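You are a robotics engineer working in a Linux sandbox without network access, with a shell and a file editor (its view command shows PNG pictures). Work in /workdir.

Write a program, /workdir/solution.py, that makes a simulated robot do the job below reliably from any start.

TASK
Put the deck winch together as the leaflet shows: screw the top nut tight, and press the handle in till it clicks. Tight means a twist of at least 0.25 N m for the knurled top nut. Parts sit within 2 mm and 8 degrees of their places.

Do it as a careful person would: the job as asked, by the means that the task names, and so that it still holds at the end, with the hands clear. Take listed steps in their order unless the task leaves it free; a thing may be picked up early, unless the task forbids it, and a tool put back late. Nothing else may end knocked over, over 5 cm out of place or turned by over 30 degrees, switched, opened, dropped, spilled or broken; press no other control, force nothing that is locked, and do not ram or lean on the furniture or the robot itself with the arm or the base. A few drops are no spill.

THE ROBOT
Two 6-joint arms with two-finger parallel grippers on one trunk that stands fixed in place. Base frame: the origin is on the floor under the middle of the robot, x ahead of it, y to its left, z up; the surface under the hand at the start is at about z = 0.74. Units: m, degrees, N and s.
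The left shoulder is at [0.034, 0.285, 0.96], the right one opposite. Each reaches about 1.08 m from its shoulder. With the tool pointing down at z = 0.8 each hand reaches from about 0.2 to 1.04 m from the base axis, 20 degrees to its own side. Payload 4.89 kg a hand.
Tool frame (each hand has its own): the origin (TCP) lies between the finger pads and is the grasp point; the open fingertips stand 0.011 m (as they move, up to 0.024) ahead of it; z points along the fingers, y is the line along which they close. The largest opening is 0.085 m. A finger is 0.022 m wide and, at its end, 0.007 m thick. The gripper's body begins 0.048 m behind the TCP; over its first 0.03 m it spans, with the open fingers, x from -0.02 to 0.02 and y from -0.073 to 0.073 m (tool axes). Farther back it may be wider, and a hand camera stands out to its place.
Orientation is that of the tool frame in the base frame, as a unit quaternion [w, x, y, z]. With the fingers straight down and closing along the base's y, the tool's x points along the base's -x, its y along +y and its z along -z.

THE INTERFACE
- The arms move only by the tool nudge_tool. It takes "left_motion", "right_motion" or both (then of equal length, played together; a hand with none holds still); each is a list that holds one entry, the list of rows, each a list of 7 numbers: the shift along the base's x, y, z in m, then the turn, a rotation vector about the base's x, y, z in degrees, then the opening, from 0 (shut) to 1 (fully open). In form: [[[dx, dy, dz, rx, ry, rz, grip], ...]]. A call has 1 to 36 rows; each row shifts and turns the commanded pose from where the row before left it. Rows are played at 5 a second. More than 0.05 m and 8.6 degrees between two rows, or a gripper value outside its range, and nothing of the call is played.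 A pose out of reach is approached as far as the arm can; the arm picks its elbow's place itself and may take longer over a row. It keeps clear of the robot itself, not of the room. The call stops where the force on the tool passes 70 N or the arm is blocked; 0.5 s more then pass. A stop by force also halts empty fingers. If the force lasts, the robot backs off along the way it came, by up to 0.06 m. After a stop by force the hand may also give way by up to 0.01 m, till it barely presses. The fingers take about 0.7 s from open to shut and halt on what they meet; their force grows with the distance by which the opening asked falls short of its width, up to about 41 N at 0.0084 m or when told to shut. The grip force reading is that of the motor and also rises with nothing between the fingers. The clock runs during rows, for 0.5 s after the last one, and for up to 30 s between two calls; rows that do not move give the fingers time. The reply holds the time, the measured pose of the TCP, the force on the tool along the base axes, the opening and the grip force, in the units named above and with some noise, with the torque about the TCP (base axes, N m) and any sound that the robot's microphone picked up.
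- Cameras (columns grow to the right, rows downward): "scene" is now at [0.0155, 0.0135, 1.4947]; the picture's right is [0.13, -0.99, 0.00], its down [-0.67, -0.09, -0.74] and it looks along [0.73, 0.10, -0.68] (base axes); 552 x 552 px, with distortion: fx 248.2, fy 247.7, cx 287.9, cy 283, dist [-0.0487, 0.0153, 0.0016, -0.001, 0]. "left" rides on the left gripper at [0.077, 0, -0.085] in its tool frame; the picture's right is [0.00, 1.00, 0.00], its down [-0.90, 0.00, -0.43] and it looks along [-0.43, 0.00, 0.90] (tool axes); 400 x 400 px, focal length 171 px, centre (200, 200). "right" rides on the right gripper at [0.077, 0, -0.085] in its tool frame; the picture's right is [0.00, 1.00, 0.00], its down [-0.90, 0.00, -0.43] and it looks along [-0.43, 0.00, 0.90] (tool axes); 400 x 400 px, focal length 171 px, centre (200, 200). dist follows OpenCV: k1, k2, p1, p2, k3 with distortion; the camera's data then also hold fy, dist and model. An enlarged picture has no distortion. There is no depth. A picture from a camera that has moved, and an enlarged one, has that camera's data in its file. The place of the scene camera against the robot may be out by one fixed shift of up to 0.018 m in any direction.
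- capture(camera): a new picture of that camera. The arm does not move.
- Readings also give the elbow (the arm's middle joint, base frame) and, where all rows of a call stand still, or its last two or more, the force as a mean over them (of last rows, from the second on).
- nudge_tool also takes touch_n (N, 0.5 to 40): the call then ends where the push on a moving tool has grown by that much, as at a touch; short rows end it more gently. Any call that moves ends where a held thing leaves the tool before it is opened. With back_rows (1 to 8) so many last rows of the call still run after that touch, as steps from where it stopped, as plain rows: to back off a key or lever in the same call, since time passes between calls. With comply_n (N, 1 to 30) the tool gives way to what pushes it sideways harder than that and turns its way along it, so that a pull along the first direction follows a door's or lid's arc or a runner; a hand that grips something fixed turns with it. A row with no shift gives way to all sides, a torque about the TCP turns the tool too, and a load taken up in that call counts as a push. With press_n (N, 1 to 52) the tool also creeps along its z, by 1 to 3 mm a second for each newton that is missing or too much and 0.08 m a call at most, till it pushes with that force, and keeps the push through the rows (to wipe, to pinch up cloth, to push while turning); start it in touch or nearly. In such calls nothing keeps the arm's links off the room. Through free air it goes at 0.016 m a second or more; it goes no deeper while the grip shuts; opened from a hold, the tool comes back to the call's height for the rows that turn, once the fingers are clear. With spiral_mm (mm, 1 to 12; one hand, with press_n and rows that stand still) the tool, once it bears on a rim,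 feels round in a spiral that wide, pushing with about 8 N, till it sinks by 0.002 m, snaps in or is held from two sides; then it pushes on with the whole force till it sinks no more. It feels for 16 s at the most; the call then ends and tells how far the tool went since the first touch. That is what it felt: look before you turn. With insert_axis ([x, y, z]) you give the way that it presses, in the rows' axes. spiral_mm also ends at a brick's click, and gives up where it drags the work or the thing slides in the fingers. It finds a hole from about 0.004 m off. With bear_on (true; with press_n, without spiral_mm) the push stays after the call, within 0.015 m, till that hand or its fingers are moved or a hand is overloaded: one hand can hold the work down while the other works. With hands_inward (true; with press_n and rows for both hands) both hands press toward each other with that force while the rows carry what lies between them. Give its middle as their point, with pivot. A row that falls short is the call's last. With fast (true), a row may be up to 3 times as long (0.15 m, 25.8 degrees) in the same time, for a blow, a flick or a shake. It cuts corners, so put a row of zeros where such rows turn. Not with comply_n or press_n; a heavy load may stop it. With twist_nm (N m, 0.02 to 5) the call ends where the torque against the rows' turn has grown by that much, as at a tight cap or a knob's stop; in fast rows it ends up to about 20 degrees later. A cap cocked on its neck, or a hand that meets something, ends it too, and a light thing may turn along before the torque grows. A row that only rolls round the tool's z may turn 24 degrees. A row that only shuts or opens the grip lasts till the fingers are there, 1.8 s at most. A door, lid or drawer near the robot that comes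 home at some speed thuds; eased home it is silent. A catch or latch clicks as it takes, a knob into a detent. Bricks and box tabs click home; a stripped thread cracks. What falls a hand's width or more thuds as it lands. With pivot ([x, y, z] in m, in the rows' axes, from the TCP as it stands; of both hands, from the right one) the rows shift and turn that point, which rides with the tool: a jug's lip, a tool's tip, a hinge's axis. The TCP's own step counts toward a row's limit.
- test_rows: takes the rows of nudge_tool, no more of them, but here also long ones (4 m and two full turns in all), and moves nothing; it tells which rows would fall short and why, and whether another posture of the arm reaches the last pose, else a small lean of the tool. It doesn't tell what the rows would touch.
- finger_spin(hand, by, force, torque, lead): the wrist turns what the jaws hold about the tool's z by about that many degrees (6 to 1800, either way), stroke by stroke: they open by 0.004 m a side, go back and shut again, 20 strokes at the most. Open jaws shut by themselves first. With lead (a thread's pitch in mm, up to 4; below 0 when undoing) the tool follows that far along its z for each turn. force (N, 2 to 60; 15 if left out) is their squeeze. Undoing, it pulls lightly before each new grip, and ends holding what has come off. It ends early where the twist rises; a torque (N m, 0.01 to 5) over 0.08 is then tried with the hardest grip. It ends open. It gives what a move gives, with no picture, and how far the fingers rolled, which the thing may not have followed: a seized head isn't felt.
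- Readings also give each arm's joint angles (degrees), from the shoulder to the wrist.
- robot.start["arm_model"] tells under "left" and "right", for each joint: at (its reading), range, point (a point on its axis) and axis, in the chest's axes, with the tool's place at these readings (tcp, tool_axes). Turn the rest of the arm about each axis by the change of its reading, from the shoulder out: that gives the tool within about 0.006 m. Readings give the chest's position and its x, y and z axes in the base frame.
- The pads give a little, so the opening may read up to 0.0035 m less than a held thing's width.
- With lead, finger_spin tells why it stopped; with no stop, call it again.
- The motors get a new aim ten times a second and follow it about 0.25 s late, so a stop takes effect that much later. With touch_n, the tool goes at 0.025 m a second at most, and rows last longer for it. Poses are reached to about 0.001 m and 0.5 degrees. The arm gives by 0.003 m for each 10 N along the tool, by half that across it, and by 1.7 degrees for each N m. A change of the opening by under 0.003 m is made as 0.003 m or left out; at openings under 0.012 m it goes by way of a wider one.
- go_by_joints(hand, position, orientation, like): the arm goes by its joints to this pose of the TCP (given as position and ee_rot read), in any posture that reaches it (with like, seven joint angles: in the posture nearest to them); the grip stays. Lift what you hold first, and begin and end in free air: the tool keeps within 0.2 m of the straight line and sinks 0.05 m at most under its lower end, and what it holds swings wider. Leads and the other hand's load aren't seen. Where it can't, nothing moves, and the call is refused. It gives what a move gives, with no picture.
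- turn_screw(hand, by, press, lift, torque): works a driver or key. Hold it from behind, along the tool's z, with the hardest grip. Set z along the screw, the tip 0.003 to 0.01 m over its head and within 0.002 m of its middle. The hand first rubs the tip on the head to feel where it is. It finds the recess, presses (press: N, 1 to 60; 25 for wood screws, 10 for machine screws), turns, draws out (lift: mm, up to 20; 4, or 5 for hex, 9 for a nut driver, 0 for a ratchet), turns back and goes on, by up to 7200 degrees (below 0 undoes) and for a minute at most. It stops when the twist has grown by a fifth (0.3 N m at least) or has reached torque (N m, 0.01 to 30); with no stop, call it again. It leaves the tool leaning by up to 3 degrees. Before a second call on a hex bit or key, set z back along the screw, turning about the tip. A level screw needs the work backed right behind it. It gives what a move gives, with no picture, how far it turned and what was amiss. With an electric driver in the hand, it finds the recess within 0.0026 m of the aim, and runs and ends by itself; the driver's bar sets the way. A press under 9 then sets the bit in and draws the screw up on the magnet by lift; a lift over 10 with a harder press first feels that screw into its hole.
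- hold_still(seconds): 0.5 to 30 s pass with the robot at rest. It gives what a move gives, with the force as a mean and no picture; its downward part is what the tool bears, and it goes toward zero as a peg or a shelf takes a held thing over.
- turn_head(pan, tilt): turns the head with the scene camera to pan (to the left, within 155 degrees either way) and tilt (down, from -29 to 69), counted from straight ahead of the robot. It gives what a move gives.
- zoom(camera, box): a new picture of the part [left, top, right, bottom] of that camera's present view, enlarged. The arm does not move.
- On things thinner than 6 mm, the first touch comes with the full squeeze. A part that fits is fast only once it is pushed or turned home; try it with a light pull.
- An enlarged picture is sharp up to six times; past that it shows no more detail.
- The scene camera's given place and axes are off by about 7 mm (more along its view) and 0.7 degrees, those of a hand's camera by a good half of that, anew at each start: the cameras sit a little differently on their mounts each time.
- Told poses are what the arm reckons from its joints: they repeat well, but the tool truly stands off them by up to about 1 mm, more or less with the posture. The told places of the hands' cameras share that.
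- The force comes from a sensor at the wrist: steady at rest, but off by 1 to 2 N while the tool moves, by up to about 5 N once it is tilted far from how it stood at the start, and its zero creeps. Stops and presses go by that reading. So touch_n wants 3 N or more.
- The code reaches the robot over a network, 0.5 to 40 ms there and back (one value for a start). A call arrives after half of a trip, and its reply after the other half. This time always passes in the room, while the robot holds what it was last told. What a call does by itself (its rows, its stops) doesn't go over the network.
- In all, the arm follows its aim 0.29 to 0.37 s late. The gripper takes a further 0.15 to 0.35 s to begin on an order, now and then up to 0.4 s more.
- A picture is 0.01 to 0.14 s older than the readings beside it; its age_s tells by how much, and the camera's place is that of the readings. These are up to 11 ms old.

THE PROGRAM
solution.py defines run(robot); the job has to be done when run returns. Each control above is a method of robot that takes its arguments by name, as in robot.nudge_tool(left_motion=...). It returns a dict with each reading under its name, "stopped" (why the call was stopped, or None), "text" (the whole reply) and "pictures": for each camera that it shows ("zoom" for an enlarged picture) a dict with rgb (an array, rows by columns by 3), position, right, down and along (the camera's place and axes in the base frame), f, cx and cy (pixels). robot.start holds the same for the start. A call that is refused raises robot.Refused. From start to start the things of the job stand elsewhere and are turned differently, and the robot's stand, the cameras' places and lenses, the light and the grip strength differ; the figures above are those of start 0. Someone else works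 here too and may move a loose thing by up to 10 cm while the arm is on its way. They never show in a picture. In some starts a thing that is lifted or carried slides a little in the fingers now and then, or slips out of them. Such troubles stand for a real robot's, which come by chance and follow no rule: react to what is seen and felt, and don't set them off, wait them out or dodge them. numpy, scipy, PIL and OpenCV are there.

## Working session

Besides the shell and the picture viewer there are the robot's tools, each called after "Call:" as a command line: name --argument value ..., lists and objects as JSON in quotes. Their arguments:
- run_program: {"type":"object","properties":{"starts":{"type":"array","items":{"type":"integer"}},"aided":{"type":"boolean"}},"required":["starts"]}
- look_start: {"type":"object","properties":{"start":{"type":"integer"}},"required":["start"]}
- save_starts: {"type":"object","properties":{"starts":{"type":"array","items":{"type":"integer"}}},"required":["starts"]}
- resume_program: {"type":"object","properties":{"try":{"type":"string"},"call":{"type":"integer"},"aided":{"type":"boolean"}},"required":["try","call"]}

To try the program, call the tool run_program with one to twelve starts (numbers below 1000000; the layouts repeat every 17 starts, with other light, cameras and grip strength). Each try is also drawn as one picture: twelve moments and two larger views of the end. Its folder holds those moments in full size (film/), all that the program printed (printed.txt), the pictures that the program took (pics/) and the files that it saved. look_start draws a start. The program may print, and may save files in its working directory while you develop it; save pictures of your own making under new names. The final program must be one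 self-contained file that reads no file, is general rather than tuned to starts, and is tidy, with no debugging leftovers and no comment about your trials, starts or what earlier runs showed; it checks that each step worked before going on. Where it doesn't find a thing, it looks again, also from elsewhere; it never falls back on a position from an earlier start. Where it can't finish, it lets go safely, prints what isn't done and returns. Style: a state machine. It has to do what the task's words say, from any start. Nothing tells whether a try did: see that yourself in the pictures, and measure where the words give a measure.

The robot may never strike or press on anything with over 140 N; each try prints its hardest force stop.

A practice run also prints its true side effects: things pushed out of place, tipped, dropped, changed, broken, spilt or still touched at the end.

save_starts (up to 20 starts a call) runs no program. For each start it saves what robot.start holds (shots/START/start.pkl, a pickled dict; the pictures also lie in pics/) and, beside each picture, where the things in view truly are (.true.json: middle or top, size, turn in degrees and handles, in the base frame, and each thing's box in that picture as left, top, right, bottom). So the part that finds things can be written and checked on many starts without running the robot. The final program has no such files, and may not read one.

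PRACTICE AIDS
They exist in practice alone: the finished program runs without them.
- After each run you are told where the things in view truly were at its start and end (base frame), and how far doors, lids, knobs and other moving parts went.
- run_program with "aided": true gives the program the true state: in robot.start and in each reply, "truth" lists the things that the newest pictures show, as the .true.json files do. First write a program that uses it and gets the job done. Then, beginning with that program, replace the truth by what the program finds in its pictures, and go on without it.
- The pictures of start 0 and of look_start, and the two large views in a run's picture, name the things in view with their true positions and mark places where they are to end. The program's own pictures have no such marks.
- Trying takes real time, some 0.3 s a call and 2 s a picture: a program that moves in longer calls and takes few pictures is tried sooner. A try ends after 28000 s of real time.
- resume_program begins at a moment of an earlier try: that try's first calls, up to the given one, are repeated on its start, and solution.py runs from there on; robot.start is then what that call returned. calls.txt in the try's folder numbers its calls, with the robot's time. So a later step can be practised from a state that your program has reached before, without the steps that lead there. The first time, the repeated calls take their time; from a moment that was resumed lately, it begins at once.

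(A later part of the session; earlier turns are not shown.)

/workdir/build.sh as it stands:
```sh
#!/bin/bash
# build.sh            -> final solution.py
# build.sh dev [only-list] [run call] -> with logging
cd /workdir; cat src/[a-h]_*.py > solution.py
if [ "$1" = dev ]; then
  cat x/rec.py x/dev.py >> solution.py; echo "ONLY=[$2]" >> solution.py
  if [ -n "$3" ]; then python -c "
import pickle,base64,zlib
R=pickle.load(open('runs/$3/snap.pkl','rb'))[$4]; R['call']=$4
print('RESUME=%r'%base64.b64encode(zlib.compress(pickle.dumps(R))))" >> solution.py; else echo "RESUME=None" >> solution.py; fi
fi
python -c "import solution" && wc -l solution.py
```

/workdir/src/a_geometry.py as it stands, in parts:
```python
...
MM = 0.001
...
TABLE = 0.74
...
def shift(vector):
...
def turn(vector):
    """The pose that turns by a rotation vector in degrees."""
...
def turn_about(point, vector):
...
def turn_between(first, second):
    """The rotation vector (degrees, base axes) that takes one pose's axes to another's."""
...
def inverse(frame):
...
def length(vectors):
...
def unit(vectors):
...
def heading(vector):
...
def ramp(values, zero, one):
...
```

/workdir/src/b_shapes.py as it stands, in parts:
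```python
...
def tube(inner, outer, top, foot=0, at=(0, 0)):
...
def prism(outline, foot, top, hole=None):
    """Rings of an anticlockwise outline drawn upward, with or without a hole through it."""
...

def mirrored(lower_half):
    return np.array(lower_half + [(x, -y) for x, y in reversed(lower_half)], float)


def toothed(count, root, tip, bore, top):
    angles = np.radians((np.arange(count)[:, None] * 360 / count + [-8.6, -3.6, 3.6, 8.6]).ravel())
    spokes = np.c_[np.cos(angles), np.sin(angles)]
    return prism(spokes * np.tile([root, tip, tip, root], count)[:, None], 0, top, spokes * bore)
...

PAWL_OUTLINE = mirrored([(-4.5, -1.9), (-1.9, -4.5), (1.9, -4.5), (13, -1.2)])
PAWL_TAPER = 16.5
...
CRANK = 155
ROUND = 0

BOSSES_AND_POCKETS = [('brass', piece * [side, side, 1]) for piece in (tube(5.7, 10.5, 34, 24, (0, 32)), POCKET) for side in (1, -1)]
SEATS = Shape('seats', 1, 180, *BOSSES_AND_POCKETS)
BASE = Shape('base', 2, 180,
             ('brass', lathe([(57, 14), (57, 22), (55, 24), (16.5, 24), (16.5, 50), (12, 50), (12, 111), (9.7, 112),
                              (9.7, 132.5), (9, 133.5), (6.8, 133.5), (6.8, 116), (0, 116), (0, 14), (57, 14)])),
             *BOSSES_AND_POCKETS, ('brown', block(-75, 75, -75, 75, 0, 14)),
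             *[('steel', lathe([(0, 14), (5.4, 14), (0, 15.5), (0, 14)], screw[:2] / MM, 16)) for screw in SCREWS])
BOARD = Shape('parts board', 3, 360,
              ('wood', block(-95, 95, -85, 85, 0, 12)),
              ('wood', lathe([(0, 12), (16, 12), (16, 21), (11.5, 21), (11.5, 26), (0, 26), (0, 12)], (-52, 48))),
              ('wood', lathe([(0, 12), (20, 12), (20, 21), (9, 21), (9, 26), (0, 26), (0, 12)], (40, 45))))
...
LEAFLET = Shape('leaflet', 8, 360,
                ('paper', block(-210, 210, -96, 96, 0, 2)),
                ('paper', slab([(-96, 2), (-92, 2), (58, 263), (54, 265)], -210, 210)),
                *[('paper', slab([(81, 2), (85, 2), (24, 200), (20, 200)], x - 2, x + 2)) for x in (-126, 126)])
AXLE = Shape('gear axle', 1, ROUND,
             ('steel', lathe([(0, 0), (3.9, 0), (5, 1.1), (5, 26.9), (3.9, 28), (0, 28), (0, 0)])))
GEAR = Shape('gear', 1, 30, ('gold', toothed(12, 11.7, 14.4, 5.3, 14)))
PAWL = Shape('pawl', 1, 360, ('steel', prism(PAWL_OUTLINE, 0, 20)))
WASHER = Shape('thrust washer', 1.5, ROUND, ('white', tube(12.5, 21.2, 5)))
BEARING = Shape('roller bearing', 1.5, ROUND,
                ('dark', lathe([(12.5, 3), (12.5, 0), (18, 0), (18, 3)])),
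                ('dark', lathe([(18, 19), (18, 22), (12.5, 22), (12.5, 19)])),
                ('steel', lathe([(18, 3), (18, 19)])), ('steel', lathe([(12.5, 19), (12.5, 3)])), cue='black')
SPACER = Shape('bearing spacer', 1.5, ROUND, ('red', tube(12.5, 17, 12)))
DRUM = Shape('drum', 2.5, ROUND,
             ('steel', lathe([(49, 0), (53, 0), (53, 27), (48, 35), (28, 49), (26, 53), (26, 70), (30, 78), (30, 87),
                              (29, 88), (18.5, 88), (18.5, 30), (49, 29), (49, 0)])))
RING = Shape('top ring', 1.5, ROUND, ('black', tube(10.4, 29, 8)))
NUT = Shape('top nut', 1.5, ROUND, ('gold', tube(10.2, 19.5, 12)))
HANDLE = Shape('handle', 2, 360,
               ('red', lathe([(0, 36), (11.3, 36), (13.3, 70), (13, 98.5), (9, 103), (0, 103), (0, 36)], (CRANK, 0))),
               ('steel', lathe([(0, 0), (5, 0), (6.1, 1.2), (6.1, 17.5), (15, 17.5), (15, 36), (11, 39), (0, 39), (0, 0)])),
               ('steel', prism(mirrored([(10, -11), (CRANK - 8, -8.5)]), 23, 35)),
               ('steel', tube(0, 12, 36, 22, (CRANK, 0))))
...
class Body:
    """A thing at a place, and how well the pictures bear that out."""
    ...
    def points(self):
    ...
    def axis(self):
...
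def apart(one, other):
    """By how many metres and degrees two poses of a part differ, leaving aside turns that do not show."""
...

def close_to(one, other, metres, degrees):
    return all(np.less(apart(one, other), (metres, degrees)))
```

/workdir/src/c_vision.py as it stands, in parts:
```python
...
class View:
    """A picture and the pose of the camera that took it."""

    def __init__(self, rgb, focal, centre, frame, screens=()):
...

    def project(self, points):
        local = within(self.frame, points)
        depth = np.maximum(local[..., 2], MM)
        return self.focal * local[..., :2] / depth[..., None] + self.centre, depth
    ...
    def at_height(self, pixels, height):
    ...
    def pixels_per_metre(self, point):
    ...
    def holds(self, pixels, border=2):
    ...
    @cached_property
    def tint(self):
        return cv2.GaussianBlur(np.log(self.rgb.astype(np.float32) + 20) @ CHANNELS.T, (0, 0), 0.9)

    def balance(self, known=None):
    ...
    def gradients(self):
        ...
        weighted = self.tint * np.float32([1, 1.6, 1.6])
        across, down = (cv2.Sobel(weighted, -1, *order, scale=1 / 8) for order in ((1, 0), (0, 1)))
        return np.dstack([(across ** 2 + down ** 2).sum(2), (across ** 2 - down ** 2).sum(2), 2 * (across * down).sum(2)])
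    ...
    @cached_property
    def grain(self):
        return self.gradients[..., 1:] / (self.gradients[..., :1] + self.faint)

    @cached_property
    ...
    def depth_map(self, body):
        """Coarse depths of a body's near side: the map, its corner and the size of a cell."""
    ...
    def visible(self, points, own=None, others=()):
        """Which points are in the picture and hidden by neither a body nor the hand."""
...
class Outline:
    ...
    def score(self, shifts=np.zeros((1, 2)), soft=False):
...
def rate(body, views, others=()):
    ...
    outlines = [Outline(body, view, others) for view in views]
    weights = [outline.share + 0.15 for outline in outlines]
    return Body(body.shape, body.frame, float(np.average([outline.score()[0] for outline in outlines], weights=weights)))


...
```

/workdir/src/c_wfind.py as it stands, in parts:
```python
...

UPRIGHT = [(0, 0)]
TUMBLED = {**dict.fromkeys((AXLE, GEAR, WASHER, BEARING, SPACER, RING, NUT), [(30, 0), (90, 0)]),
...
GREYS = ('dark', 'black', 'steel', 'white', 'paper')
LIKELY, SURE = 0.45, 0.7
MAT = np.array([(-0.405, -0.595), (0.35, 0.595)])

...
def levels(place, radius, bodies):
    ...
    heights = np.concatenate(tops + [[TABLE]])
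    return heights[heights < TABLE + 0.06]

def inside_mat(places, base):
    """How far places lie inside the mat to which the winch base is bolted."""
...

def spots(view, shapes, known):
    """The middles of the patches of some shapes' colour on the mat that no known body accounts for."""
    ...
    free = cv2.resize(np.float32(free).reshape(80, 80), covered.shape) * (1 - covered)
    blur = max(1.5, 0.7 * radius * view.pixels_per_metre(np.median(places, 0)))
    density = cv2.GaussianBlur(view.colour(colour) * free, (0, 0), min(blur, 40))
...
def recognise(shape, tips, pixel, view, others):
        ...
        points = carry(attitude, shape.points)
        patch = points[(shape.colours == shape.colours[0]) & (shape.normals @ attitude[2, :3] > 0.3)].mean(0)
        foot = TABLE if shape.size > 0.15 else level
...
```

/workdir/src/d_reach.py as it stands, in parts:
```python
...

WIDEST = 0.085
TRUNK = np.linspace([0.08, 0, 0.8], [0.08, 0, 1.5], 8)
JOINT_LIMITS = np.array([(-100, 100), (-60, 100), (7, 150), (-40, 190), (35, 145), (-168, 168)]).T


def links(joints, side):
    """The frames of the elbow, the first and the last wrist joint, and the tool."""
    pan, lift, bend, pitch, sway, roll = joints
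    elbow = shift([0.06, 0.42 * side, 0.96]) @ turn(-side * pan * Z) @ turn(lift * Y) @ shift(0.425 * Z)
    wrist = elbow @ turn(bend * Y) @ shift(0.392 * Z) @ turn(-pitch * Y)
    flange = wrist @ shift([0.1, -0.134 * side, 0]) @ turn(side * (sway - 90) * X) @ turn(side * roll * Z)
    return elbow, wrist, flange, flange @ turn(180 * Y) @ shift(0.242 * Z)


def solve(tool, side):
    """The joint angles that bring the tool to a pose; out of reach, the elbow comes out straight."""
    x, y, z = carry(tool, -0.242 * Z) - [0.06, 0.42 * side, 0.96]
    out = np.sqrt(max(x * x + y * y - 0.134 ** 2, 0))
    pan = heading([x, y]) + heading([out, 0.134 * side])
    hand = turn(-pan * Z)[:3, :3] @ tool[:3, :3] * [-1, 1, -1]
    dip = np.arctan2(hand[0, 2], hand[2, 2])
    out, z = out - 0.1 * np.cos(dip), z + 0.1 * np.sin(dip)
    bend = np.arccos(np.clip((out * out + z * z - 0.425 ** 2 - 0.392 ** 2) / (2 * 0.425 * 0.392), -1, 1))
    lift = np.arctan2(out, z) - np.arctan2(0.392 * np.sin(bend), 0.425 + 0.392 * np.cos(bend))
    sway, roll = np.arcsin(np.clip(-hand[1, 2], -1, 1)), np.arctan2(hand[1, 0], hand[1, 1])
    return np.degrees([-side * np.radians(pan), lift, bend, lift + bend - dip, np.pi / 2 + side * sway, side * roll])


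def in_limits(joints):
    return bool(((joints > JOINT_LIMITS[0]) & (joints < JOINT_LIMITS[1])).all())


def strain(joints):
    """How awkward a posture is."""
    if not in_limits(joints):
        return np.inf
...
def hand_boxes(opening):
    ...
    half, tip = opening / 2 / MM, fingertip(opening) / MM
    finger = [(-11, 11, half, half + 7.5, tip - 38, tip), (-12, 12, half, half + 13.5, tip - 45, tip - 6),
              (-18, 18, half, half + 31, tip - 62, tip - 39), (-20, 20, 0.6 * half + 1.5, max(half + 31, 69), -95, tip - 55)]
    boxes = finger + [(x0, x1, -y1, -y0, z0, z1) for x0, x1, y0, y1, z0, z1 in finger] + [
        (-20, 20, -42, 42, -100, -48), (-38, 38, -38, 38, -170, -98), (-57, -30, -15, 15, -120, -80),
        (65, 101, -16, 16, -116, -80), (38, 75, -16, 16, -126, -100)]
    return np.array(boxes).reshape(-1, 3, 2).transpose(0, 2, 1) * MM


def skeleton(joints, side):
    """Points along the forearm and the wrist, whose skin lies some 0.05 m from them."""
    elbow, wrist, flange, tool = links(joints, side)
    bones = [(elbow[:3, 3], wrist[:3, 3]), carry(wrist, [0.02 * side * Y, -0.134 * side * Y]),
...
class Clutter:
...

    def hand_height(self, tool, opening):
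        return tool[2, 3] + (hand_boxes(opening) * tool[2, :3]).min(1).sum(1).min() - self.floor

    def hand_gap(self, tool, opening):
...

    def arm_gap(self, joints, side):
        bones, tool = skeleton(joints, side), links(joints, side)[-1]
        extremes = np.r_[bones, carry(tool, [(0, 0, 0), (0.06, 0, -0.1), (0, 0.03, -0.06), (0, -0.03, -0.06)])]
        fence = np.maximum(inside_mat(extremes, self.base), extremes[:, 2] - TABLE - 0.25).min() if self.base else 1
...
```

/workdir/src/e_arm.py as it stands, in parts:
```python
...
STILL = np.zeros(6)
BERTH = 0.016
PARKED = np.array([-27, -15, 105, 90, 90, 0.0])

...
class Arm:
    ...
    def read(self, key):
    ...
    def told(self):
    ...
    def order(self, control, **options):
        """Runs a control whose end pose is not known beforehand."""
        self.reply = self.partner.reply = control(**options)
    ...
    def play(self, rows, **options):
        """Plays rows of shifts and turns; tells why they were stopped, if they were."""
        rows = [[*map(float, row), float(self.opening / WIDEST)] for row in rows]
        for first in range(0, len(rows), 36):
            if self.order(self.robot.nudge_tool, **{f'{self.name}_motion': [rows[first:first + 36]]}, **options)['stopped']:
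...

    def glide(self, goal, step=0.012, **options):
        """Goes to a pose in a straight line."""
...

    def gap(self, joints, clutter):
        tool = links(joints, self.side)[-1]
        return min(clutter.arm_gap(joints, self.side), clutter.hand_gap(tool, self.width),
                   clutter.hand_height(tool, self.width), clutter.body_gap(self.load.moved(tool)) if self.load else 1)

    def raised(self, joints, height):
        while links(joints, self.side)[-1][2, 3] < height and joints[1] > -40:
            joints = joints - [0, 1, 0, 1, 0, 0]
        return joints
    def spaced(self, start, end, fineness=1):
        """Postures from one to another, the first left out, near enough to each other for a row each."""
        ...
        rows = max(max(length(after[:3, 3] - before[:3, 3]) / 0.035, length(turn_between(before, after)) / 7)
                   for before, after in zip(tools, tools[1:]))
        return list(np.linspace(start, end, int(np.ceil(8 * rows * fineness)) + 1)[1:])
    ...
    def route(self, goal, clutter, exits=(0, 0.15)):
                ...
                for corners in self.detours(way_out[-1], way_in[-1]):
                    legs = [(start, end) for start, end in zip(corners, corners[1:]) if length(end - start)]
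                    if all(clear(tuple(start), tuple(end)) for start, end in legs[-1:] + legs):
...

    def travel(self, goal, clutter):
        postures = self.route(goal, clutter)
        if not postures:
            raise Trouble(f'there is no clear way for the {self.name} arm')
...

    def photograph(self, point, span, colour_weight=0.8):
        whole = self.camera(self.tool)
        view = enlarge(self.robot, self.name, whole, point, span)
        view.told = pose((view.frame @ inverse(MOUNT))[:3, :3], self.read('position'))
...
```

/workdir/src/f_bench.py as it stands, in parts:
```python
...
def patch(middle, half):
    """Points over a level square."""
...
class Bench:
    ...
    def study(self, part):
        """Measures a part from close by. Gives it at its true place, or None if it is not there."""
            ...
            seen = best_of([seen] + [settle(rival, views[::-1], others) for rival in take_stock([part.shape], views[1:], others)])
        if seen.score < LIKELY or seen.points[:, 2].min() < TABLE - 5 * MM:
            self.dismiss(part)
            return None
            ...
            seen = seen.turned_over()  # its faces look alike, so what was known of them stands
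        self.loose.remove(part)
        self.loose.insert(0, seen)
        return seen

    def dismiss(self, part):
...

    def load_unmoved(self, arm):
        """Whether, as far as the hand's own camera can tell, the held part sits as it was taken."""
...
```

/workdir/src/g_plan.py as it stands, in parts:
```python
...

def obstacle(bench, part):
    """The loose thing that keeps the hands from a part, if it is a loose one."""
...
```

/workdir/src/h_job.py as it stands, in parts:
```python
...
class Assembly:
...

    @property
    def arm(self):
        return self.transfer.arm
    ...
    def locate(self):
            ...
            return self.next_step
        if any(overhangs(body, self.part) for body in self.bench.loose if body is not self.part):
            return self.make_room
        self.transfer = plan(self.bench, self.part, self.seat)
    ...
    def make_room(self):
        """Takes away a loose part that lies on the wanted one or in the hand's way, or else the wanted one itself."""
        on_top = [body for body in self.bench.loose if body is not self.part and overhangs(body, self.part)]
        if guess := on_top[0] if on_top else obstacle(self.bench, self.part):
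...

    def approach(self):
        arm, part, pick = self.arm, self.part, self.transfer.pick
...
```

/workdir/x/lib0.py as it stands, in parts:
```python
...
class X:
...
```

View /workdir/runs/026_start110/film.png

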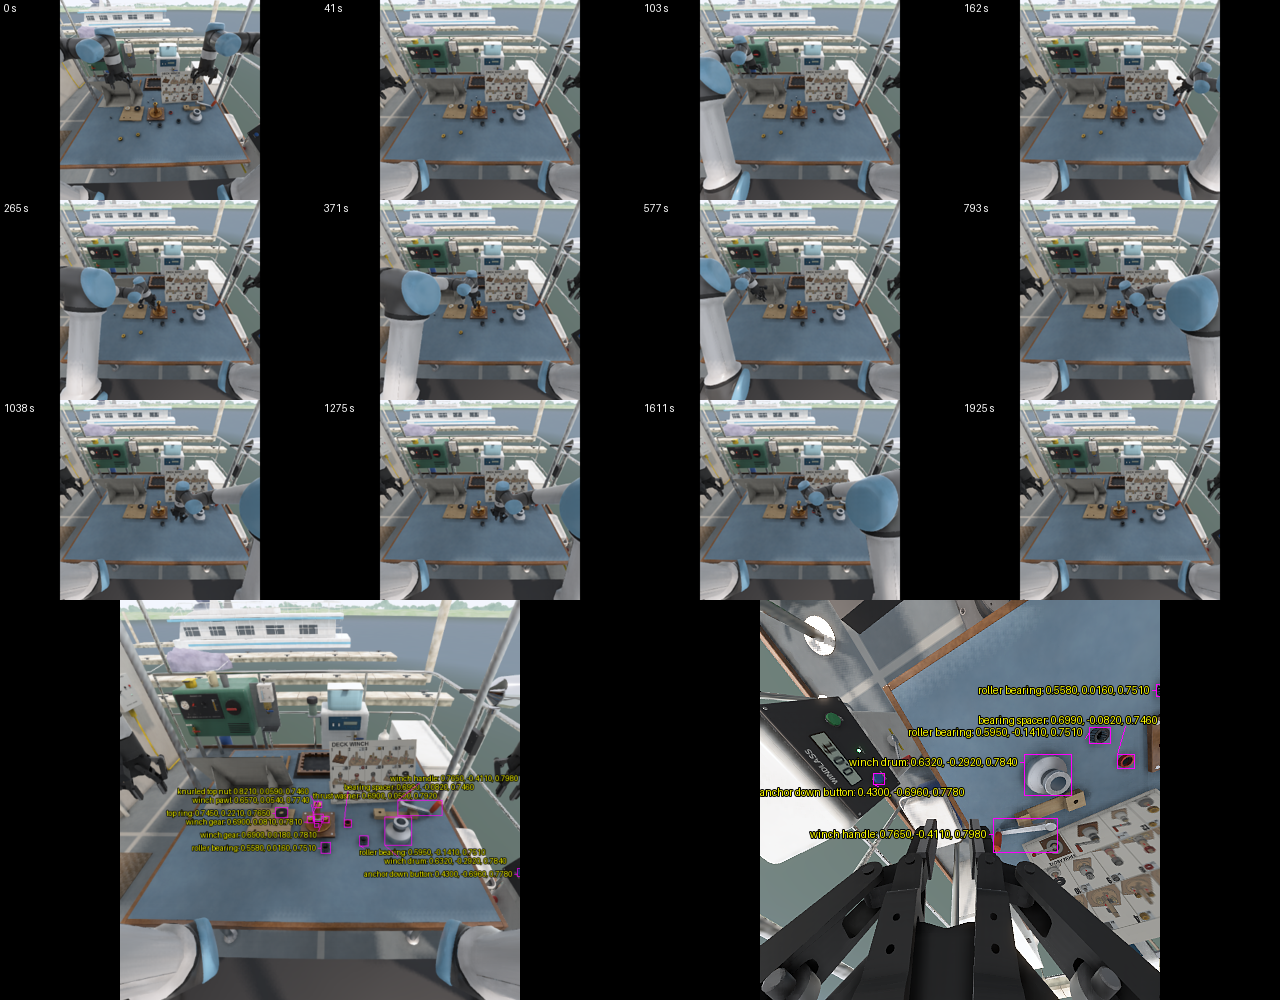

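```bash
cd /workdir && sed -n 1,30p runs/026_start110/log.txt | cut -c1-120; cat x/lv.py; cat x/ed.py; cat x/rec.py; ls runs/026_start110
```

```text
[0 t0 r0 c1] find_base gear axle
   overview ['base 0.70 [685.3  45.5 806.8] yaw -1 tilt 0', 'parts board 0.89 [703.  258.7 753. ] yaw -93 tilt 0', 'leaf
[5 t7 r9 c2] calibrate gear axle
   cal True 44 [690.   50.5 740. ] 0.07 [3.03 0.19 0.62 0.17] [ 1.05  5.29 -0.11  0.17]
   survey ['0.91', '0.40', '0.84', '0.48']
[37 t90 r88 c7] search gear axle
   study roller bearing 0.90 [ 594.9 -141.2  751. ] yaw -100 tilt 0 
   known parts board 0.80 [701.7 262.9 753. ] yaw -92 tilt 0 
   known leaflet 0.91 [ 938.7 -210.6  872.5] yaw -86 tilt 0 
   known leaflet 0.84 [890.5 411.6 872.5] yaw 91 tilt 0 
   known handle rest 0.98 [ 751.4 -308.8  754. ] yaw -90 tilt 0 
   known roller bearing 0.90 [ 594.9 -141.2  751. ] yaw -100 tilt 0 
   known drum 0.80 [ 632.2 -291.2  784. ] yaw -2 tilt 0 
   known handle 0.85 [ 765.  -410.7  796.7] yaw -91 tilt 19 
   known bearing spacer 1.11 [699.6 -81.8 746. ] yaw 14 tilt 0 
   known top nut 1.02 [820.5  59.6 746. ] yaw 1 tilt 0 
   known gear 1.05 [445.8 303.2 747. ] yaw 5 tilt 0 
   known gear 1.06 [477.6 178.9 747. ] yaw 6 tilt 0 
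   known top ring 1.05 [744.8 221.2 765. ] yaw 4 tilt 0 
   known roller bearing 0.90 [ 594.7 -140.9  751. ] yaw 7 tilt 0 
   known thrust washer 1.09 [751.5 313.1 768.5] yaw -20 tilt 0 
   known pawl 1.01 [652.8 440.7 750. ] yaw -120 tilt 0 
   known gear axle 0.99 [883.4  85.2 754. ] yaw 3 tilt 0 
   known pawl 0.86 [849.6 131.9 750. ] yaw -150 tilt 0 
   known gear axle 1.00 [580.1  94.3 754. ] yaw 5 tilt 0 
[92 t230 r235 c39] locate gear axle
   study gear axle 0.96 [883.6  85.2 754. ] yaw 142 tilt 0 
[96 t238 r244 c40] approach gear axle
   plan left pick lean 20 put lean 20 w 10.0 cost 0.43 0.02 0.65 goal 0.0 
[99 t245 r251 c41] grasp gear axle
exec(open('/workdir/x/dv.py').read())
import re
SH={s.name:s for s in list(NAMES.values())+[BASE]}
def lview(l):
    rgb=l['rgb'] if l['rgb'].ndim==3 else cv2.imdecode(l['rgb'],1)
    v=View(rgb,l['f'],l['c'],l['frame'],l['screens']); v.bench_tint=l['tint']; return v,[Body(SH[n],f,s) for n,f,s in l['bodies']]
if __name__=='__main__':
    L=pickle.load(open(f'runs/{sys.argv[1]}/log.pkl','rb'))
    I=[i for i,l in enumerate(L) if re.search(sys.argv[2],l['tag'])]
    if len(sys.argv)>5: I=[i for i in I if int(sys.argv[5])<=i<int(sys.argv[6])]
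    ims=[]
    for i in I:
        v,B=lview(L[i]); k=int(sys.argv[4])/v.width
        ims.append(draw(v,B[:1],k,others=B,text=f"{i} {L[i]['tag']} "+(f"{B[0].score:.2f}" if B else '')))
    mont(ims,'v/a.png',int(sys.argv[3]))
def sub(f,a,b,cnt=1):
    s=open(f).read(); assert a in s,(f,a); open(f,'w').write(s.replace(a,b,cnt))
def between(f,a,b,new):
    s=open(f).read(); i=s.index(a); j=s.index(b,i) if b else len(s); open(f,'w').write(s[:i]+new+s[j:])
A,B,C,W,D,E,F,G,H=['src/'+n+'.py' for n in 'a_geometry b_shapes c_vision c_wfind d_reach e_arm f_bench g_plan h_job'.split()]

import pickle,time
np.set_printoptions(precision=2,suppress=True,linewidth=200)
NAMES={'gear axle':AXLE,'winch gear':GEAR,'winch pawl':PAWL,'thrust washer':WASHER,'roller bearing':BEARING,'bearing spacer':SPACER,'winch drum':DRUM,'top ring':RING,'knurled top nut':NUT,'winch handle':HANDLE,'winch parts board':BOARD,'handle rest':REST,'leaflet':LEAFLET}
def tbody(t):
    s=NAMES[t['name']]; return Body(s,shift(t['centre'])@turn(t['yaw']*Z)@shift(-s.middle))
class Spy:
    def __init__(s,r): s._r=r; s.start=r.start; s.Refused=r.Refused; s.truth=r.start.get('truth'); s.n=0
    def __getattr__(s,k):
        def f(**a):
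            o=getattr(s._r,k)(**a); s.n+=1
            if o.get('truth'): s.truth=o['truth']
            if 'left the tool' in (o.get('stopped') or ''): print('   DROP',s.n,o['stopped'][:40],o['left_position'],o['right_position'],o['left_gripper_width'],o['right_gripper_width'])
            if time.time()-T0>LIMIT: raise RuntimeError('watchdog')
            return o
        return f
LOG=[]
def rec(tag,v,*bodies):
    LOG.append(dict(tag=tag,rgb=v.rgb,f=v.focal,c=v.centre,frame=v.frame,screens=v.screens,tint=v.bench_tint,bodies=[(b.shape.name,b.frame,b.score) for b in bodies]))
def save(): pickle.dump(LOG,open('log.pkl','wb'))
def rep(arm,tag,ref=None):
    l=arm.reply; extra=[x for x in l['text'].split('\n') if x and not x.startswith(('left','right','chest','head','t:'))]
    d=arm.tool[:3,3]/MM if ref is None else np.r_[(arm.tool[:3,3]-ref[:3,3])/MM,turn_between(ref,arm.tool)]
    print('  ',arm.robot.n,tag,d,'F',arm.read('wrist_force'),'M',arm.read('moment'),'w %.1f'%(arm.width/MM),arm.read('grip_force'),[x.replace('the force on the tool changed by as much as was asked','TOUCH').split('; the commanded')[0] for x in extra] or '')
def diff(a,b): return np.r_[(a.middle-b.middle)/MM,turn_between(b.frame,a.frame)]
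calls.txt
film
film.png
log.pkl
log.txt
pics
printed.txt
snap.pkl
solution.py
```

```bash
cd /workdir && python - <<'E'
import pickle
L=pickle.load(open('runs/026_start110/log.pkl','rb'))
for i,l in enumerate(L[:45]): print(i,l['tag'],[(n,(f[:3,3]*1000).round(0).tolist(),round(s,2)) for n,f,s in l['bodies']],l.get('wanted',''))
E
```

```text
0 calibrate#7 [] 
1 calibrate#9 [] 
2 calibrate#11 [] 
3 calibrate#13 [] 
4 calibrate#15 [] 
5 calibrate#17 [] 
6 calibrate#20 [] 
7 calibrate#22 [] 
8 calibrate#24 [] 
9 calibrate#26 [] 
10 calibrate#28 [] 
11 calibrate#30 [] 
12 survey [('parts board', [702.0, 263.0, 740.0], 0.8)] 
13 survey [('leaflet', [939.0, -211.0, 740.0], 0.91)] 
14 survey [('leaflet', [891.0, 412.0, 740.0], 0.84)] 
15 search#39 [] 
16 search#41 [] 
17 search#43 [] 
18 search#45 [] 
19 search#47 [] 
20 search#49 [] 
21 search#52 [] 
22 search#54 [] 
23 search#56 [] 
24 search#58 [] 
25 search#60 [] 
26 search#62 [] 
27 search#64 drum [('drum', [632.0, -291.0, 740.0], 0.8)] ['drum']
28 search#66 handle [('handle', [766.0, -322.0, 773.0], 0.85)] ['handle']
29 search#68 bearing spacer [('bearing spacer', [700.0, -82.0, 740.0], 1.11)] ['bearing spacer']
30 search#70 gear [('top nut', [821.0, 60.0, 740.0], 1.02)] ['gear', 'gear', 'top nut']
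31 search#72 gear [('gear', [446.0, 303.0, 740.0], 1.05)] ['gear', 'gear']
32 search#74 gear [('gear', [478.0, 179.0, 740.0], 1.06)] ['gear']
33 search#76 roller bearing [('top ring', [745.0, 221.0, 761.0], 1.05)] ['roller bearing', 'roller bearing', 'top ring']
34 search#78 roller bearing [('roller bearing', [595.0, -141.0, 740.0], 0.9), ('roller bearing', [595.0, -141.0, 760.0], 0.48)] ['roller bearing', 'roller bearing']
35 search#80 roller bearing [('roller bearing', [595.0, -141.0, 740.0], 0.9)] ['roller bearing']
36 search#82 [('roller bearing', [595.0, -141.0, 740.0], 0.9)] 
37 search#84 thrust washer [('thrust washer', [752.0, 313.0, 766.0], 1.09)] ['thrust washer']
38 search#88 gear axle [('pawl', [655.0, 444.0, 740.0], 1.01)] ['gear axle', 'gear axle', 'pawl', 'pawl']
39 search#90 gear axle [('gear axle', [883.0, 85.0, 740.0], 0.99), ('pawl', [853.0, 134.0, 740.0], 0.86)] ['gear axle', 'gear axle', 'pawl']
40 search#92 gear axle [('gear axle', [580.0, 94.0, 740.0], 1.0)] ['gear axle']
41 locate#94 [('gear axle', [884.0, 85.0, 740.0], 0.96)] 
42 locate#96 [('gear axle', [884.0, 85.0, 740.0], 0.96)] 
43 approach#99 [] 
44 carry#104 [('gear axle', [689.0, 83.0, 799.0], 0.76)] 
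```

```bash
cd /workdir && python - <<'E'
exec(open('x/ed.py').read())
sub(B,'''def close_to(one, other, metres, degrees):
    return all(np.less(apart(one, other), (metres, degrees)))
''','''def close_to(one, other, metres, degrees):
    return all(np.less(apart(one, other), (metres, degrees)))


def same_part(one, other):
    """Whether two bodies are too near each other to be two parts."""
    return one.shape is other.shape and length(one.middle - other.middle) < one.shape.size / 6
''')
sub(F,'''        if seen.score < LIKELY or seen.points[:, 2].min() < TABLE - 5 * MM:
''','''        sunk = seen.points[:, 2].min() < TABLE - 5 * MM
        if seen.score < LIKELY or sunk or any(same_part(seen, body) for body in self.fitted):
''')
sub(F,'''        self.loose.remove(part)
        self.loose.insert(0, seen)
        return seen
''','''        self.loose = [seen] + [body for body in self.loose if body is not part and not same_part(seen, body)]
        return seen
''')
sub(F,'''    def load_unmoved(self, arm):''','''    def forget_around(self, place):
        """Forgets the loose parts near a place, so that they are looked for afresh."""
        self.loose = [body for body in self.loose if length(body.middle - place) > 0.07]

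    def load_unmoved(self, arm):''')
between(H,'''        on_top = [body for body in self.bench.loose if body is not self.part''','''    def approach(self):''','''        bench, place = self.bench, self.part.middle
        hindrance = cover(bench, self.part) or obstacle(bench, self.part)
        if hindrance:
            self.part = bench.study(hindrance)
            if not self.part:
                return self.try_again(self.locate)
        self.transfer = hindrance and plan_removal(bench, self.part) or plan_rescue(bench, self.part)
        if self.transfer:
            return self.approach
        bench.forget_around(place)
        return self.setback(f'no hand gets at the {self.shape.name}', self.search)

''')
sub(H,'''        if any(overhangs(body, self.part) for body in self.bench.loose if body is not self.part):
''','''        if cover(self.bench, self.part):
''')
sub(G,'''def obstacle(bench, part):''','''def cover(bench, part):
    """A loose thing that lies on a part, if there is one."""
    return next((body for body in bench.loose if body is not part and overhangs(body, part)), None)


def obstacle(bench, part):''')
E
./build.sh
awk 'length>120{print FILENAME":"FNR": "length}' src/* | wc -l
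```

```text
1934 solution.py
38
```

```bash
cd /workdir && grep -c same_part src/* && cp solution.py keep/v027_pre_tidy.py && awk 'length>120{print FILENAME":"FNR": "$0}' src/*
```

```text
src/a_geometry.py:0
src/b_shapes.py:1
src/c_vision.py:0
src/c_wfind.py:0
src/d_reach.py:0
src/e_arm.py:0
src/f_bench.py:2
src/g_plan.py:0
src/h_job.py:0
src/b_shapes.py:45:     It looks the same again after a turn by its period. It is spotted by its first piece, which shows in the cue's colour.
src/b_shapes.py:101: BOSSES_AND_POCKETS = [('brass', piece * [side, side, 1]) for piece in (tube(5.7, 10.5, 34, 24, (0, 32)), POCKET) for side in (1, -1)]
src/b_shapes.py:137:                ('steel', lathe([(0, 0), (5, 0), (6.1, 1.2), (6.1, 17.5), (15, 17.5), (15, 36), (11, 39), (0, 39), (0, 0)])),
src/c_vision.py:104:         return np.dstack([(across ** 2 + down ** 2).sum(2), (across ** 2 - down ** 2).sum(2), 2 * (across * down).sum(2)])
src/c_vision.py:136:                 self._depths[body] = self.depth_map(body) if self.holds(self.project(body.points[::9])[0]).any() else None
src/c_vision.py:201:         offsets = steps[1:-1][best[1]] + ((after - before) / np.maximum(2 * (2 * here - before - after), 1e-9))[best].clip(-1, 1)
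src/c_vision.py:209:     return Body(body.shape, body.frame, float(np.average([outline.score()[0] for outline in outlines], weights=weights)))
src/c_wfind.py:23:     tops = [body.points[(body.shape.normals @ body.frame[2, :3] > 0.99) & (length(body.points[:, :2] - place[:2]) < radius), 2]
src/c_wfind.py:46:         pixels = view.project(body.points[compact | np.isin(body.shape.colours, GREYS if colour in GREYS else colour)])[0]
src/c_wfind.py:84:         guesses.append(Body(shape, shift(view.at_height(pixel, foot + patch[2] - points[:, 2].min()) - patch) @ attitude))
src/d_reach.py:51:               (-18, 18, half, half + 31, tip - 62, tip - 39), (-20, 20, 0.6 * half + 1.5, max(half + 31, 69), -95, tip - 55)]
src/e_arm.py:85:             if self.order(self.robot.nudge_tool, **{f'{self.name}_motion': [rows[first:first + 36]]}, **options)['stopped']:
src/e_arm.py:93:         rows = [np.r_[after[:3, 3] - before[:3, 3], turn_between(before, after)] for before, after in zip(aims, aims[1:])]
src/e_arm.py:100:             self.aim = shift(trust * lag) @ turn_about(aims[-1][:3, 3], 0.3 * turn_between(aims[-1], self.told)) @ aims[-1]
src/e_arm.py:153:         drawn_in = [np.r_[joints[0], -10, 100, joints[3] - joints[1] - joints[2] + 90, joints[4:]] for joints in (start, end)]
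src/e_arm.py:162:         ways = [(unit(direction), [start]) for direction in [Z] + [aside + up * Z for up in (1.5, 0.4, 0) for aside in level]]
src/e_arm.py:187:                         return way_out + [joints for leg in legs for joints in self.spaced(*leg) + [leg[1]]] + way_in[::-1]
src/f_bench.py:13:         weights = ramp((pale - np.median(plate)) / max(np.median(head) - np.median(plate), 0.2), 0.3, 0.7) * (radius < 7.5)
src/f_bench.py:97:         return [body for body in [self.base] + self.furniture + self.loose + self.fitted if body and body not in without]
src/f_bench.py:103:         bones = np.r_[skeleton(joints, other.side), carry(links(joints, other.side)[-1], [-0.03 * Z, 0.05 * X - 0.1 * Z])]
src/f_bench.py:105:         return Clutter(self.bodies(*without) + unsure + ([other.held] if other.load else []), bones, self.doubt, self.floor)
src/f_bench.py:117:         """A picture of some points from the free place that shows them and best meets a wish about the line of sight."""
src/f_bench.py:137:         return self.look(body.points, size + margin, wish, without=[body], distances=np.array([0.16, 0.23, 0.31]) + size / 2)
src/f_bench.py:158:                          wish=lambda sight, tool: (angle(sight, wanted[:3, 2]) + angle(tool[:3, 1], wanted[:3, 1])) / 40,
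src/f_bench.py:206:         return [self.look(patch(carry(self.base.frame, [x, y * arm.side, 0.02]), 0.06), 0.36, along(yaw * arm.side, tilt),
src/f_bench.py:237:                      for view in views if missing for pixel in spots(view, missing, self.bodies()) for shape in set(missing)]
src/f_bench.py:284:             seen = best_of([seen] + [settle(rival, views[::-1], others) for rival in take_stock([part.shape], views[1:], others)])
src/f_bench.py:313:         seen = best_of(refine(guess, [view], freedom((10, 2, 0), (2, 5, 2), axes), others) for guess in (held, best_of(slips)))
src/f_bench.py:320:         wish = across(views[0], held.middle) if held.shape is HANDLE else square_to(tool[:3, 1], held.middle - views[0].eye)
src/f_bench.py:321:         views.append(self.look(held.points, size + 0.04, wish, [arm.partner], distances=np.array([0.2, 0.27, 0.34]) + size / 2))
src/f_bench.py:323:         slips = [rate(held.moved(shift(tool[:3, :3] @ [x, 0, z] * MM) @ turn_about(pads, tilt * tool[:3, 1])), small, others)
src/g_plan.py:60:         near, far = (points[abs(points[:, 1] - end) < 0.3 * MM].mean(0) for end in np.percentile(points[:, 1], [0, 100]))
src/g_plan.py:97:                for grasp in pinches(12, low, at, (0, 180), LEANS, abs(at - 90) / 80 + (low + 9) / 20, on_its_side(roll, 29))]]}
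src/g_plan.py:105:     return spins if shape in (DRUM, NUT, HANDLE) else spins + [turn_about(shape.middle, 180 * X) @ spin for spin in spins]
src/g_plan.py:273:     undersides, tops = (one.points[one.shape.normals @ one.frame[2, :3] * sign > 0.5] for one, sign in ((body, -1), (part, 1)))
src/h_job.py:72:         if place is not None and length((place - self.seat.body.middle)[:2]) < 0.03 and self.shape in self.bench.missing(wanted):
src/h_job.py:148:             self.transfer.put.tool = shift(self.seat.body.middle - part.middle) @ righting(part.axis, part.middle) @ arm.tool
src/h_job.py:171:         put = put_stance(arm, self.bench.clutter(arm), self.transfer.goal, Grasp(inverse(load.frame), self.transfer.grasp.width))
```

```bash
cd /workdir && python - <<'E'
exec(open('x/ed.py').read())
sub(B,'''    It looks the same again after a turn by its period. It is spotted by its first piece, which shows in the cue's colour.
''','''    It looks the same again after a turn by its period.
    It is spotted by its first piece, which shows in the cue's colour.
''')
between(B,'PAWL_OUTLINE =','SEATS =','''ROUND = 0
PAWL_TAPER = 16.5
CRANK = 155
SCREWS = np.array([(x, y, 15) for x in (-62, 62) for y in (-62, 62)]) * MM

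BOSS = tube(5.7, 10.5, 34, foot=24, at=(0, 32))
POCKET_OUTSIDE = mirrored([(-8, -3.3), (-3.3, -8), (2.4, -8), (16.5, -3.8)])
POCKET_INSIDE = mirrored([(-5, -2.1), (-2.1, -5), (2, -5), (13.5, -1.6)])
POCKET = carry(turn(-90 * Z), prism(POCKET_OUTSIDE, 24, 32, POCKET_INSIDE)) + 33 * X
BOSSES_AND_POCKETS = [('brass', piece * [side, side, 1]) for piece in (BOSS, POCKET) for side in (1, -1)]

''')
sub(B,"prism(PAWL_OUTLINE, 0, 20)","prism(mirrored([(-4.5, -1.9), (-1.9, -4.5), (1.9, -4.5), (13, -1.2)]), 0, 20)")
sub(B,'''(15, 17.5), (15, 36), (11, 39), (0, 39), (0, 0)])),''','''(15, 17.5), (15, 36), (11, 39),
                                (0, 39), (0, 0)])),''')
sub(B,'''def toothed(count, root, tip, bore, top):
''','''def toothed(count, root, tip, bore, top):
    """Rings of a spur gear."""
''')
sub(B,'''def mirrored(lower_half):
''','''def mirrored(lower_half):
    """An outline made whole by its mirror image in the x axis."""
''')

sub(C,'''        return np.dstack([(across ** 2 + down ** 2).sum(2), (across ** 2 - down ** 2).sum(2), 2 * (across * down).sum(2)])
''','''        return np.stack([right ** 2 + down ** 2, right ** 2 - down ** 2, 2 * right * down], 2).sum(3)
''')
sub(C,"        across, down = (cv2.Sobel","        right, down = (cv2.Sobel")
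sub(C,'''                self._depths[body] = self.depth_map(body) if self.holds(self.project(body.points[::9])[0]).any() else None
''','''                in_view = self.holds(self.project(body.points[::9])[0]).any()
                self._depths[body] = self.depth_map(body) if in_view else None
''')
sub(C,'''        offsets = steps[1:-1][best[1]] + ((after - before) / np.maximum(2 * (2 * here - before - after), 1e-9))[best].clip(-1, 1)
''','''        summits = (after - before) / np.maximum(2 * (2 * here - before - after), 1e-9)
        offsets = steps[1:-1][best[1]] + summits[best].clip(-1, 1)
''')
sub(C,'''    weights = [outline.share + 0.15 for outline in outlines]
    return Body(body.shape, body.frame, float(np.average([outline.score()[0] for outline in outlines], weights=weights)))
''','''    scores, weights = zip(*[(outline.score()[0], outline.share + 0.15) for outline in outlines])
    return Body(body.shape, body.frame, float(np.average(scores, weights=weights)))
''')
sub(C,'''    """A picture and the pose of the camera that took it."""
''','''    """A picture, the pose of the camera that took it, and the boxes that screen parts of it."""
''')
sub(C,'''    def project(self, points):
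''','''    def project(self, points):
        """The pixels and the depths of some points."""
''')
sub(C,'''    def tint(self):
''','''    def tint(self):
        """Each pixel's lightness, warmth and greenness."""
''')
sub(C,'''    def grain(self):
''','''    def grain(self):
        """The run of the edges, much the same for strong edges as for middling ones."""
''')

between(W,"    tops = [body.points[(body.shape.normals","    return heights[","""    tops = [body.points[body.shape.normals @ body.frame[2, :3] > 0.99]
            for body in bodies if length(body.middle - place) < body.shape.size + radius]
    heights = np.concatenate([top[length(top[:, :2] - place[:2]) < radius, 2] for top in tops] + [[TABLE]])
""")
between(W,"UPRIGHT = [(0, 0)]","GREYS =","""# How a part may lie, as (roll, pitch): as it is set out, fallen over on the level, or leaning on something.
SMALL_ROUND_PARTS = AXLE, GEAR, WASHER, BEARING, SPACER, RING, NUT
UPRIGHT = [(0, 0)]
TUMBLED = {**dict.fromkeys(SMALL_ROUND_PARTS, [(30, 0), (90, 0)]),
           PAWL: [(90, PAWL_TAPER)],
           DRUM: [(111, 0), (20, 0)],
           HANDLE: [(0, 0), (90, 0), (-90, 0), (45, 0), (-45, 0), (0, 15), (40, 15), (-40, 15)]}
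PROPPED = {**dict.fromkeys(SMALL_ROUND_PARTS, [(15, 0), (50, 0), (70, 0)]),
           PAWL: [*itertools.product(range(0, 180, 30), (-45, -15, 15, 45)), (90, -75), (90, -90)]}

""")
between(W,"def spots(view, shapes, known):","    blur = max(1.5",'''def accounted_for(view, colour, known):
    """A mask of the pixels at which the known bodies may show a colour."""
    mask, look_alikes = np.zeros(view.rgb.shape[:2], np.uint8), GREYS if colour in GREYS else colour
    for body in known:
        compact = body.shape.size < 0.1 or body.shape is DRUM
        pixels = view.project(body.points[compact | np.isin(body.shape.colours, look_alikes)])[0]
        if len(pixels := np.int32(pixels[view.holds(pixels, 0)])):
            dots = np.zeros_like(mask)
            dots[pixels[:, 1], pixels[:, 0]] = 1
            if compact:
                cv2.fillConvexPoly(dots, cv2.convexHull(pixels), 1)
            girth = 2 * int(min(body.shape.spacing * view.pixels_per_metre(body.middle), 20)) + 5
            mask |= cv2.dilate(dots, np.ones((girth, girth), np.uint8))
    return mask


def spots(view, shapes, known):
    """The middles of the patches of some shapes' colour on the mat that no known body accounts for."""
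    colour, radius = shapes[0].cue, min(min(shape.size / 7, 0.01 if shape is HANDLE else 0.05) for shape in shapes)
    places = view.at_height((np.indices((80, 80)).T.reshape(-1, 2) + 0.5) * view.width / 80, TABLE + radius)
    free = view.visible(places, others=[body for body in known if body.shape is LEAFLET])
    free &= ((places[:, :2] > WORK_AREA[0]) & (places[:, :2] < WORK_AREA[1])).all(1)
    for body in known:
        if body.shape is BASE:
            free &= inside_mat(places, body) > radius
    free = cv2.resize(np.float32(free).reshape(80, 80), view.rgb.shape[:2]) * (1 - accounted_for(view, colour, known))
''')
sub(W,"MAT = np.array(","WORK_AREA = np.array([(0.27, -0.72), (1.17, 0.72)])\nMAT = np.array(")
sub(W,'''        patch = points[(shape.colours''','''        spotted = points[(shape.colours''')
sub(W,'''        guesses.append(Body(shape, shift(view.at_height(pixel, foot + patch[2] - points[:, 2].min()) - patch) @ attitude))
''','''        place = view.at_height(pixel, foot + spotted[2] - points[:, 2].min())
        guesses.append(Body(shape, shift(place - spotted) @ attitude))
''')
E
./build.sh
```

```text
1957 solution.py
```

```bash
cd /workdir && python - <<'E'
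exec(open('x/ed.py').read())
between(D,"WIDEST = 0.085","def in_limits",'''WIDEST = 0.085
SHOULDER = np.array([0.06, 0.42, 0.96])
UPPER_ARM, FOREARM, WRIST_OFFSET, WRIST_LINK, HAND = 0.425, 0.392, 0.134, 0.1, 0.242
TRUNK = np.linspace([0.08, 0, 0.8], [0.08, 0, 1.5], 8)
JOINT_LIMITS = np.array([(-100, 100), (-60, 100), (7, 150), (-40, 190), (35, 145), (-168, 168)]).T


def links(joints, side):
    """The frames of the elbow, the first and the last wrist joint, and the tool. The left side is 1, the right -1."""
    pan, lift, bend, pitch, sway, roll = joints
    elbow = shift(SHOULDER * [1, side, 1]) @ turn(-side * pan * Z) @ turn(lift * Y) @ shift(UPPER_ARM * Z)
    wrist = elbow @ turn(bend * Y) @ shift(FOREARM * Z) @ turn(-pitch * Y)
    flange = wrist @ shift([WRIST_LINK, -WRIST_OFFSET * side, 0]) @ turn(side * (sway - 90) * X) @ turn(side * roll * Z)
    return elbow, wrist, flange, flange @ turn(180 * Y) @ shift(HAND * Z)


def tool_at(joints, side):
    return links(joints, side)[-1]


def solve(tool, side):
    """The joint angles that bring the tool to a pose; out of reach, the elbow comes out straight."""
    x, y, z = carry(tool, -HAND * Z) - SHOULDER * [1, side, 1]
    out = np.sqrt(max(x * x + y * y - WRIST_OFFSET ** 2, 0))
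    pan = heading([x, y]) + heading([out, WRIST_OFFSET * side])
    hand = turn(-pan * Z)[:3, :3] @ tool[:3, :3] * [-1, 1, -1]
    dip = np.arctan2(hand[0, 2], hand[2, 2])
    out, z = out - WRIST_LINK * np.cos(dip), z + WRIST_LINK * np.sin(dip)
    bend = np.arccos(np.clip((out * out + z * z - UPPER_ARM ** 2 - FOREARM ** 2) / (2 * UPPER_ARM * FOREARM), -1, 1))
    lift = np.arctan2(out, z) - np.arctan2(FOREARM * np.sin(bend), UPPER_ARM + FOREARM * np.cos(bend))
    sway, roll = np.arcsin(np.clip(-hand[1, 2], -1, 1)), np.arctan2(hand[1, 0], hand[1, 1])
    return np.degrees([-side * np.radians(pan), lift, bend, lift + bend - dip, np.pi / 2 + side * sway, side * roll])


''')
between(D,"    finger = [(-11, 11, half","def skeleton",'''    finger = [(-11, 11, half, half + 7.5, tip - 38, tip),
              (-12, 12, half, half + 13.5, tip - 45, tip - 6),
              (-18, 18, half, half + 31, tip - 62, tip - 39),
              (-20, 20, 0.6 * half + 1.5, max(half + 31, 69), -95, tip - 55)]
    other_finger = [(x0, x1, -y1, -y0, z0, z1) for x0, x1, y0, y1, z0, z1 in finger]
    housing = [(-20, 20, -42, 42, -100, -48), (-38, 38, -38, 38, -170, -98), (-57, -30, -15, 15, -120, -80)]
    camera = [(65, 101, -16, 16, -116, -80), (38, 75, -16, 16, -126, -100)]
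    return np.array(finger + other_finger + housing + camera).reshape(-1, 3, 2).transpose(0, 2, 1) * MM


''')
import re
for f in D,E,F,G,H:
    s=open(f).read()
    if f==D:
        i=s.index('def solve'); head,s=s[:i],s[i:]
    else: head=''
    out='';pos=0
    for m in re.finditer(r'links\(',s):
        if m.start()<pos: continue
        d=0
        for j in range(m.end()-1,len(s)):
            d+={'(':1,')':-1}.get(s[j],0)
            if d==0: break
        if s[j+1:j+5]=='[-1]':
            out+=s[pos:m.start()]+'tool_at('+s[m.end():j+1]; pos=j+5
    open(f,'w').write(head+out+s[pos:])
sub(D,'''    def hand_height(self, tool, opening):
''','''    def hand_height(self, tool, opening):
        """How far the hand's lowest corner is above the floor."""
''')
sub(D,'''    def arm_gap(self, joints, side):
''','''    def arm_gap(self, joints, side):
        """The arm's leeway to the things, to the robot itself, and to whatever stands beyond the mat."""
''')

between(E,"        for first in range(0, len(rows), 36):","    def glide(",'''        for first in range(0, len(rows), MOST_ROWS):
            motion = {f'{self.name}_motion': [rows[first:first + MOST_ROWS]]}
            if self.order(self.robot.nudge_tool, **motion, **options)['stopped']:
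                break
        return self.reply['stopped']

    def follow(self, tools, **options):
        """Goes through a list of poses, one to a row; tells why it did not get to the end, if it did not."""
        aims = [self.aim] + [self.reckoned(tool) for tool in tools]
        rows = [np.r_[after[:3, 3] - before[:3, 3], turn_between(before, after)]
                for before, after in itertools.pairwise(aims)]
        if stopped := self.play(rows + [STILL, STILL], **options):
            return stopped
        aim = aims[-1]
        lag = self.told[:3, 3] - aim[:3, 3]
        if length(lag) > 5 * MM:
            return 'the arm fell short'
        trust = max(0.3, ramp(length(lag), MM, 2.5 * MM))
        self.aim = shift(trust * lag) @ turn_about(aim[:3, 3], 0.3 * turn_between(aim, self.told)) @ aim
        return None

''')
sub(E,"BERTH = 0.016\n","MOST_ROWS = 36\nBERTH = 0.016\n")
sub(E,'''    @property
    def tool(self):''','''    def reckoned(self, tool):
        return tool_at(solve(inverse(self.stand) @ tool, self.side) - self.joint_errors, self.side)

    @property
    def tool(self):''')
sub(E,'''        """Runs a control whose end pose is not known beforehand."""''','''        """Runs a control, takes its readings, and makes sure that a load is still in the hand."""''')
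sub(E,'''    def gap(self, joints, clutter):
''','''    def gap(self, joints, clutter):
        """The least leeway that the arm, the hand and its load have in a posture."""
''')
sub(E,'''    def raised(self, joints, height):
''','''    def raised(self, joints, height):
        """A posture with the shoulder drawn back till the tool is at a height."""
''')
sub(E,"for before, after in zip(tools, tools[1:]))","for before, after in itertools.pairwise(tools))")
sub(E,'''joints[4:]] for joints in (start, end)]''','''joints[4:]]
                    for joints in (start, end)]''')
sub(E,'''        ways = [(unit(direction), [start]) for direction in [Z] + [aside + up * Z for up in (1.5, 0.4, 0) for aside in level]]
''','''        directions = [Z] + [unit(aside + up * Z) for up in (1.5, 0.4, 0) for aside in level]
        ways = [(direction, [start]) for direction in directions]
''')
sub(E,"for start, end in zip(corners, corners[1:]) if","for start, end in itertools.pairwise(corners) if")
sub(E,'''                        return way_out + [joints for leg in legs for joints in self.spaced(*leg) + [leg[1]]] + way_in[::-1]
''','''                        passage = [joints for start, end in legs for joints in self.spaced(start, end) + [end]]
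                        return way_out + passage + way_in[::-1]
''')
sub(E,'''    def travel(self, goal, clutter):
''','''    def travel(self, goal, clutter):
        """Goes to a pose by a clear way."""
''')
sub(E,'''    def photograph(self, point, span, colour_weight=0.8):
''','''    def photograph(self, point, span, colour_weight=0.8):
        """A picture of so many metres round a point, taken from where the hand is."""
''')
E
./build.sh; grep -n "links(" src/*
```

```text
1980 solution.py
src/d_reach.py:10:def links(joints, side):
src/d_reach.py:20:    return links(joints, side)[-1]
src/d_reach.py:68:    elbow, wrist, flange, tool = links(joints, side)
```

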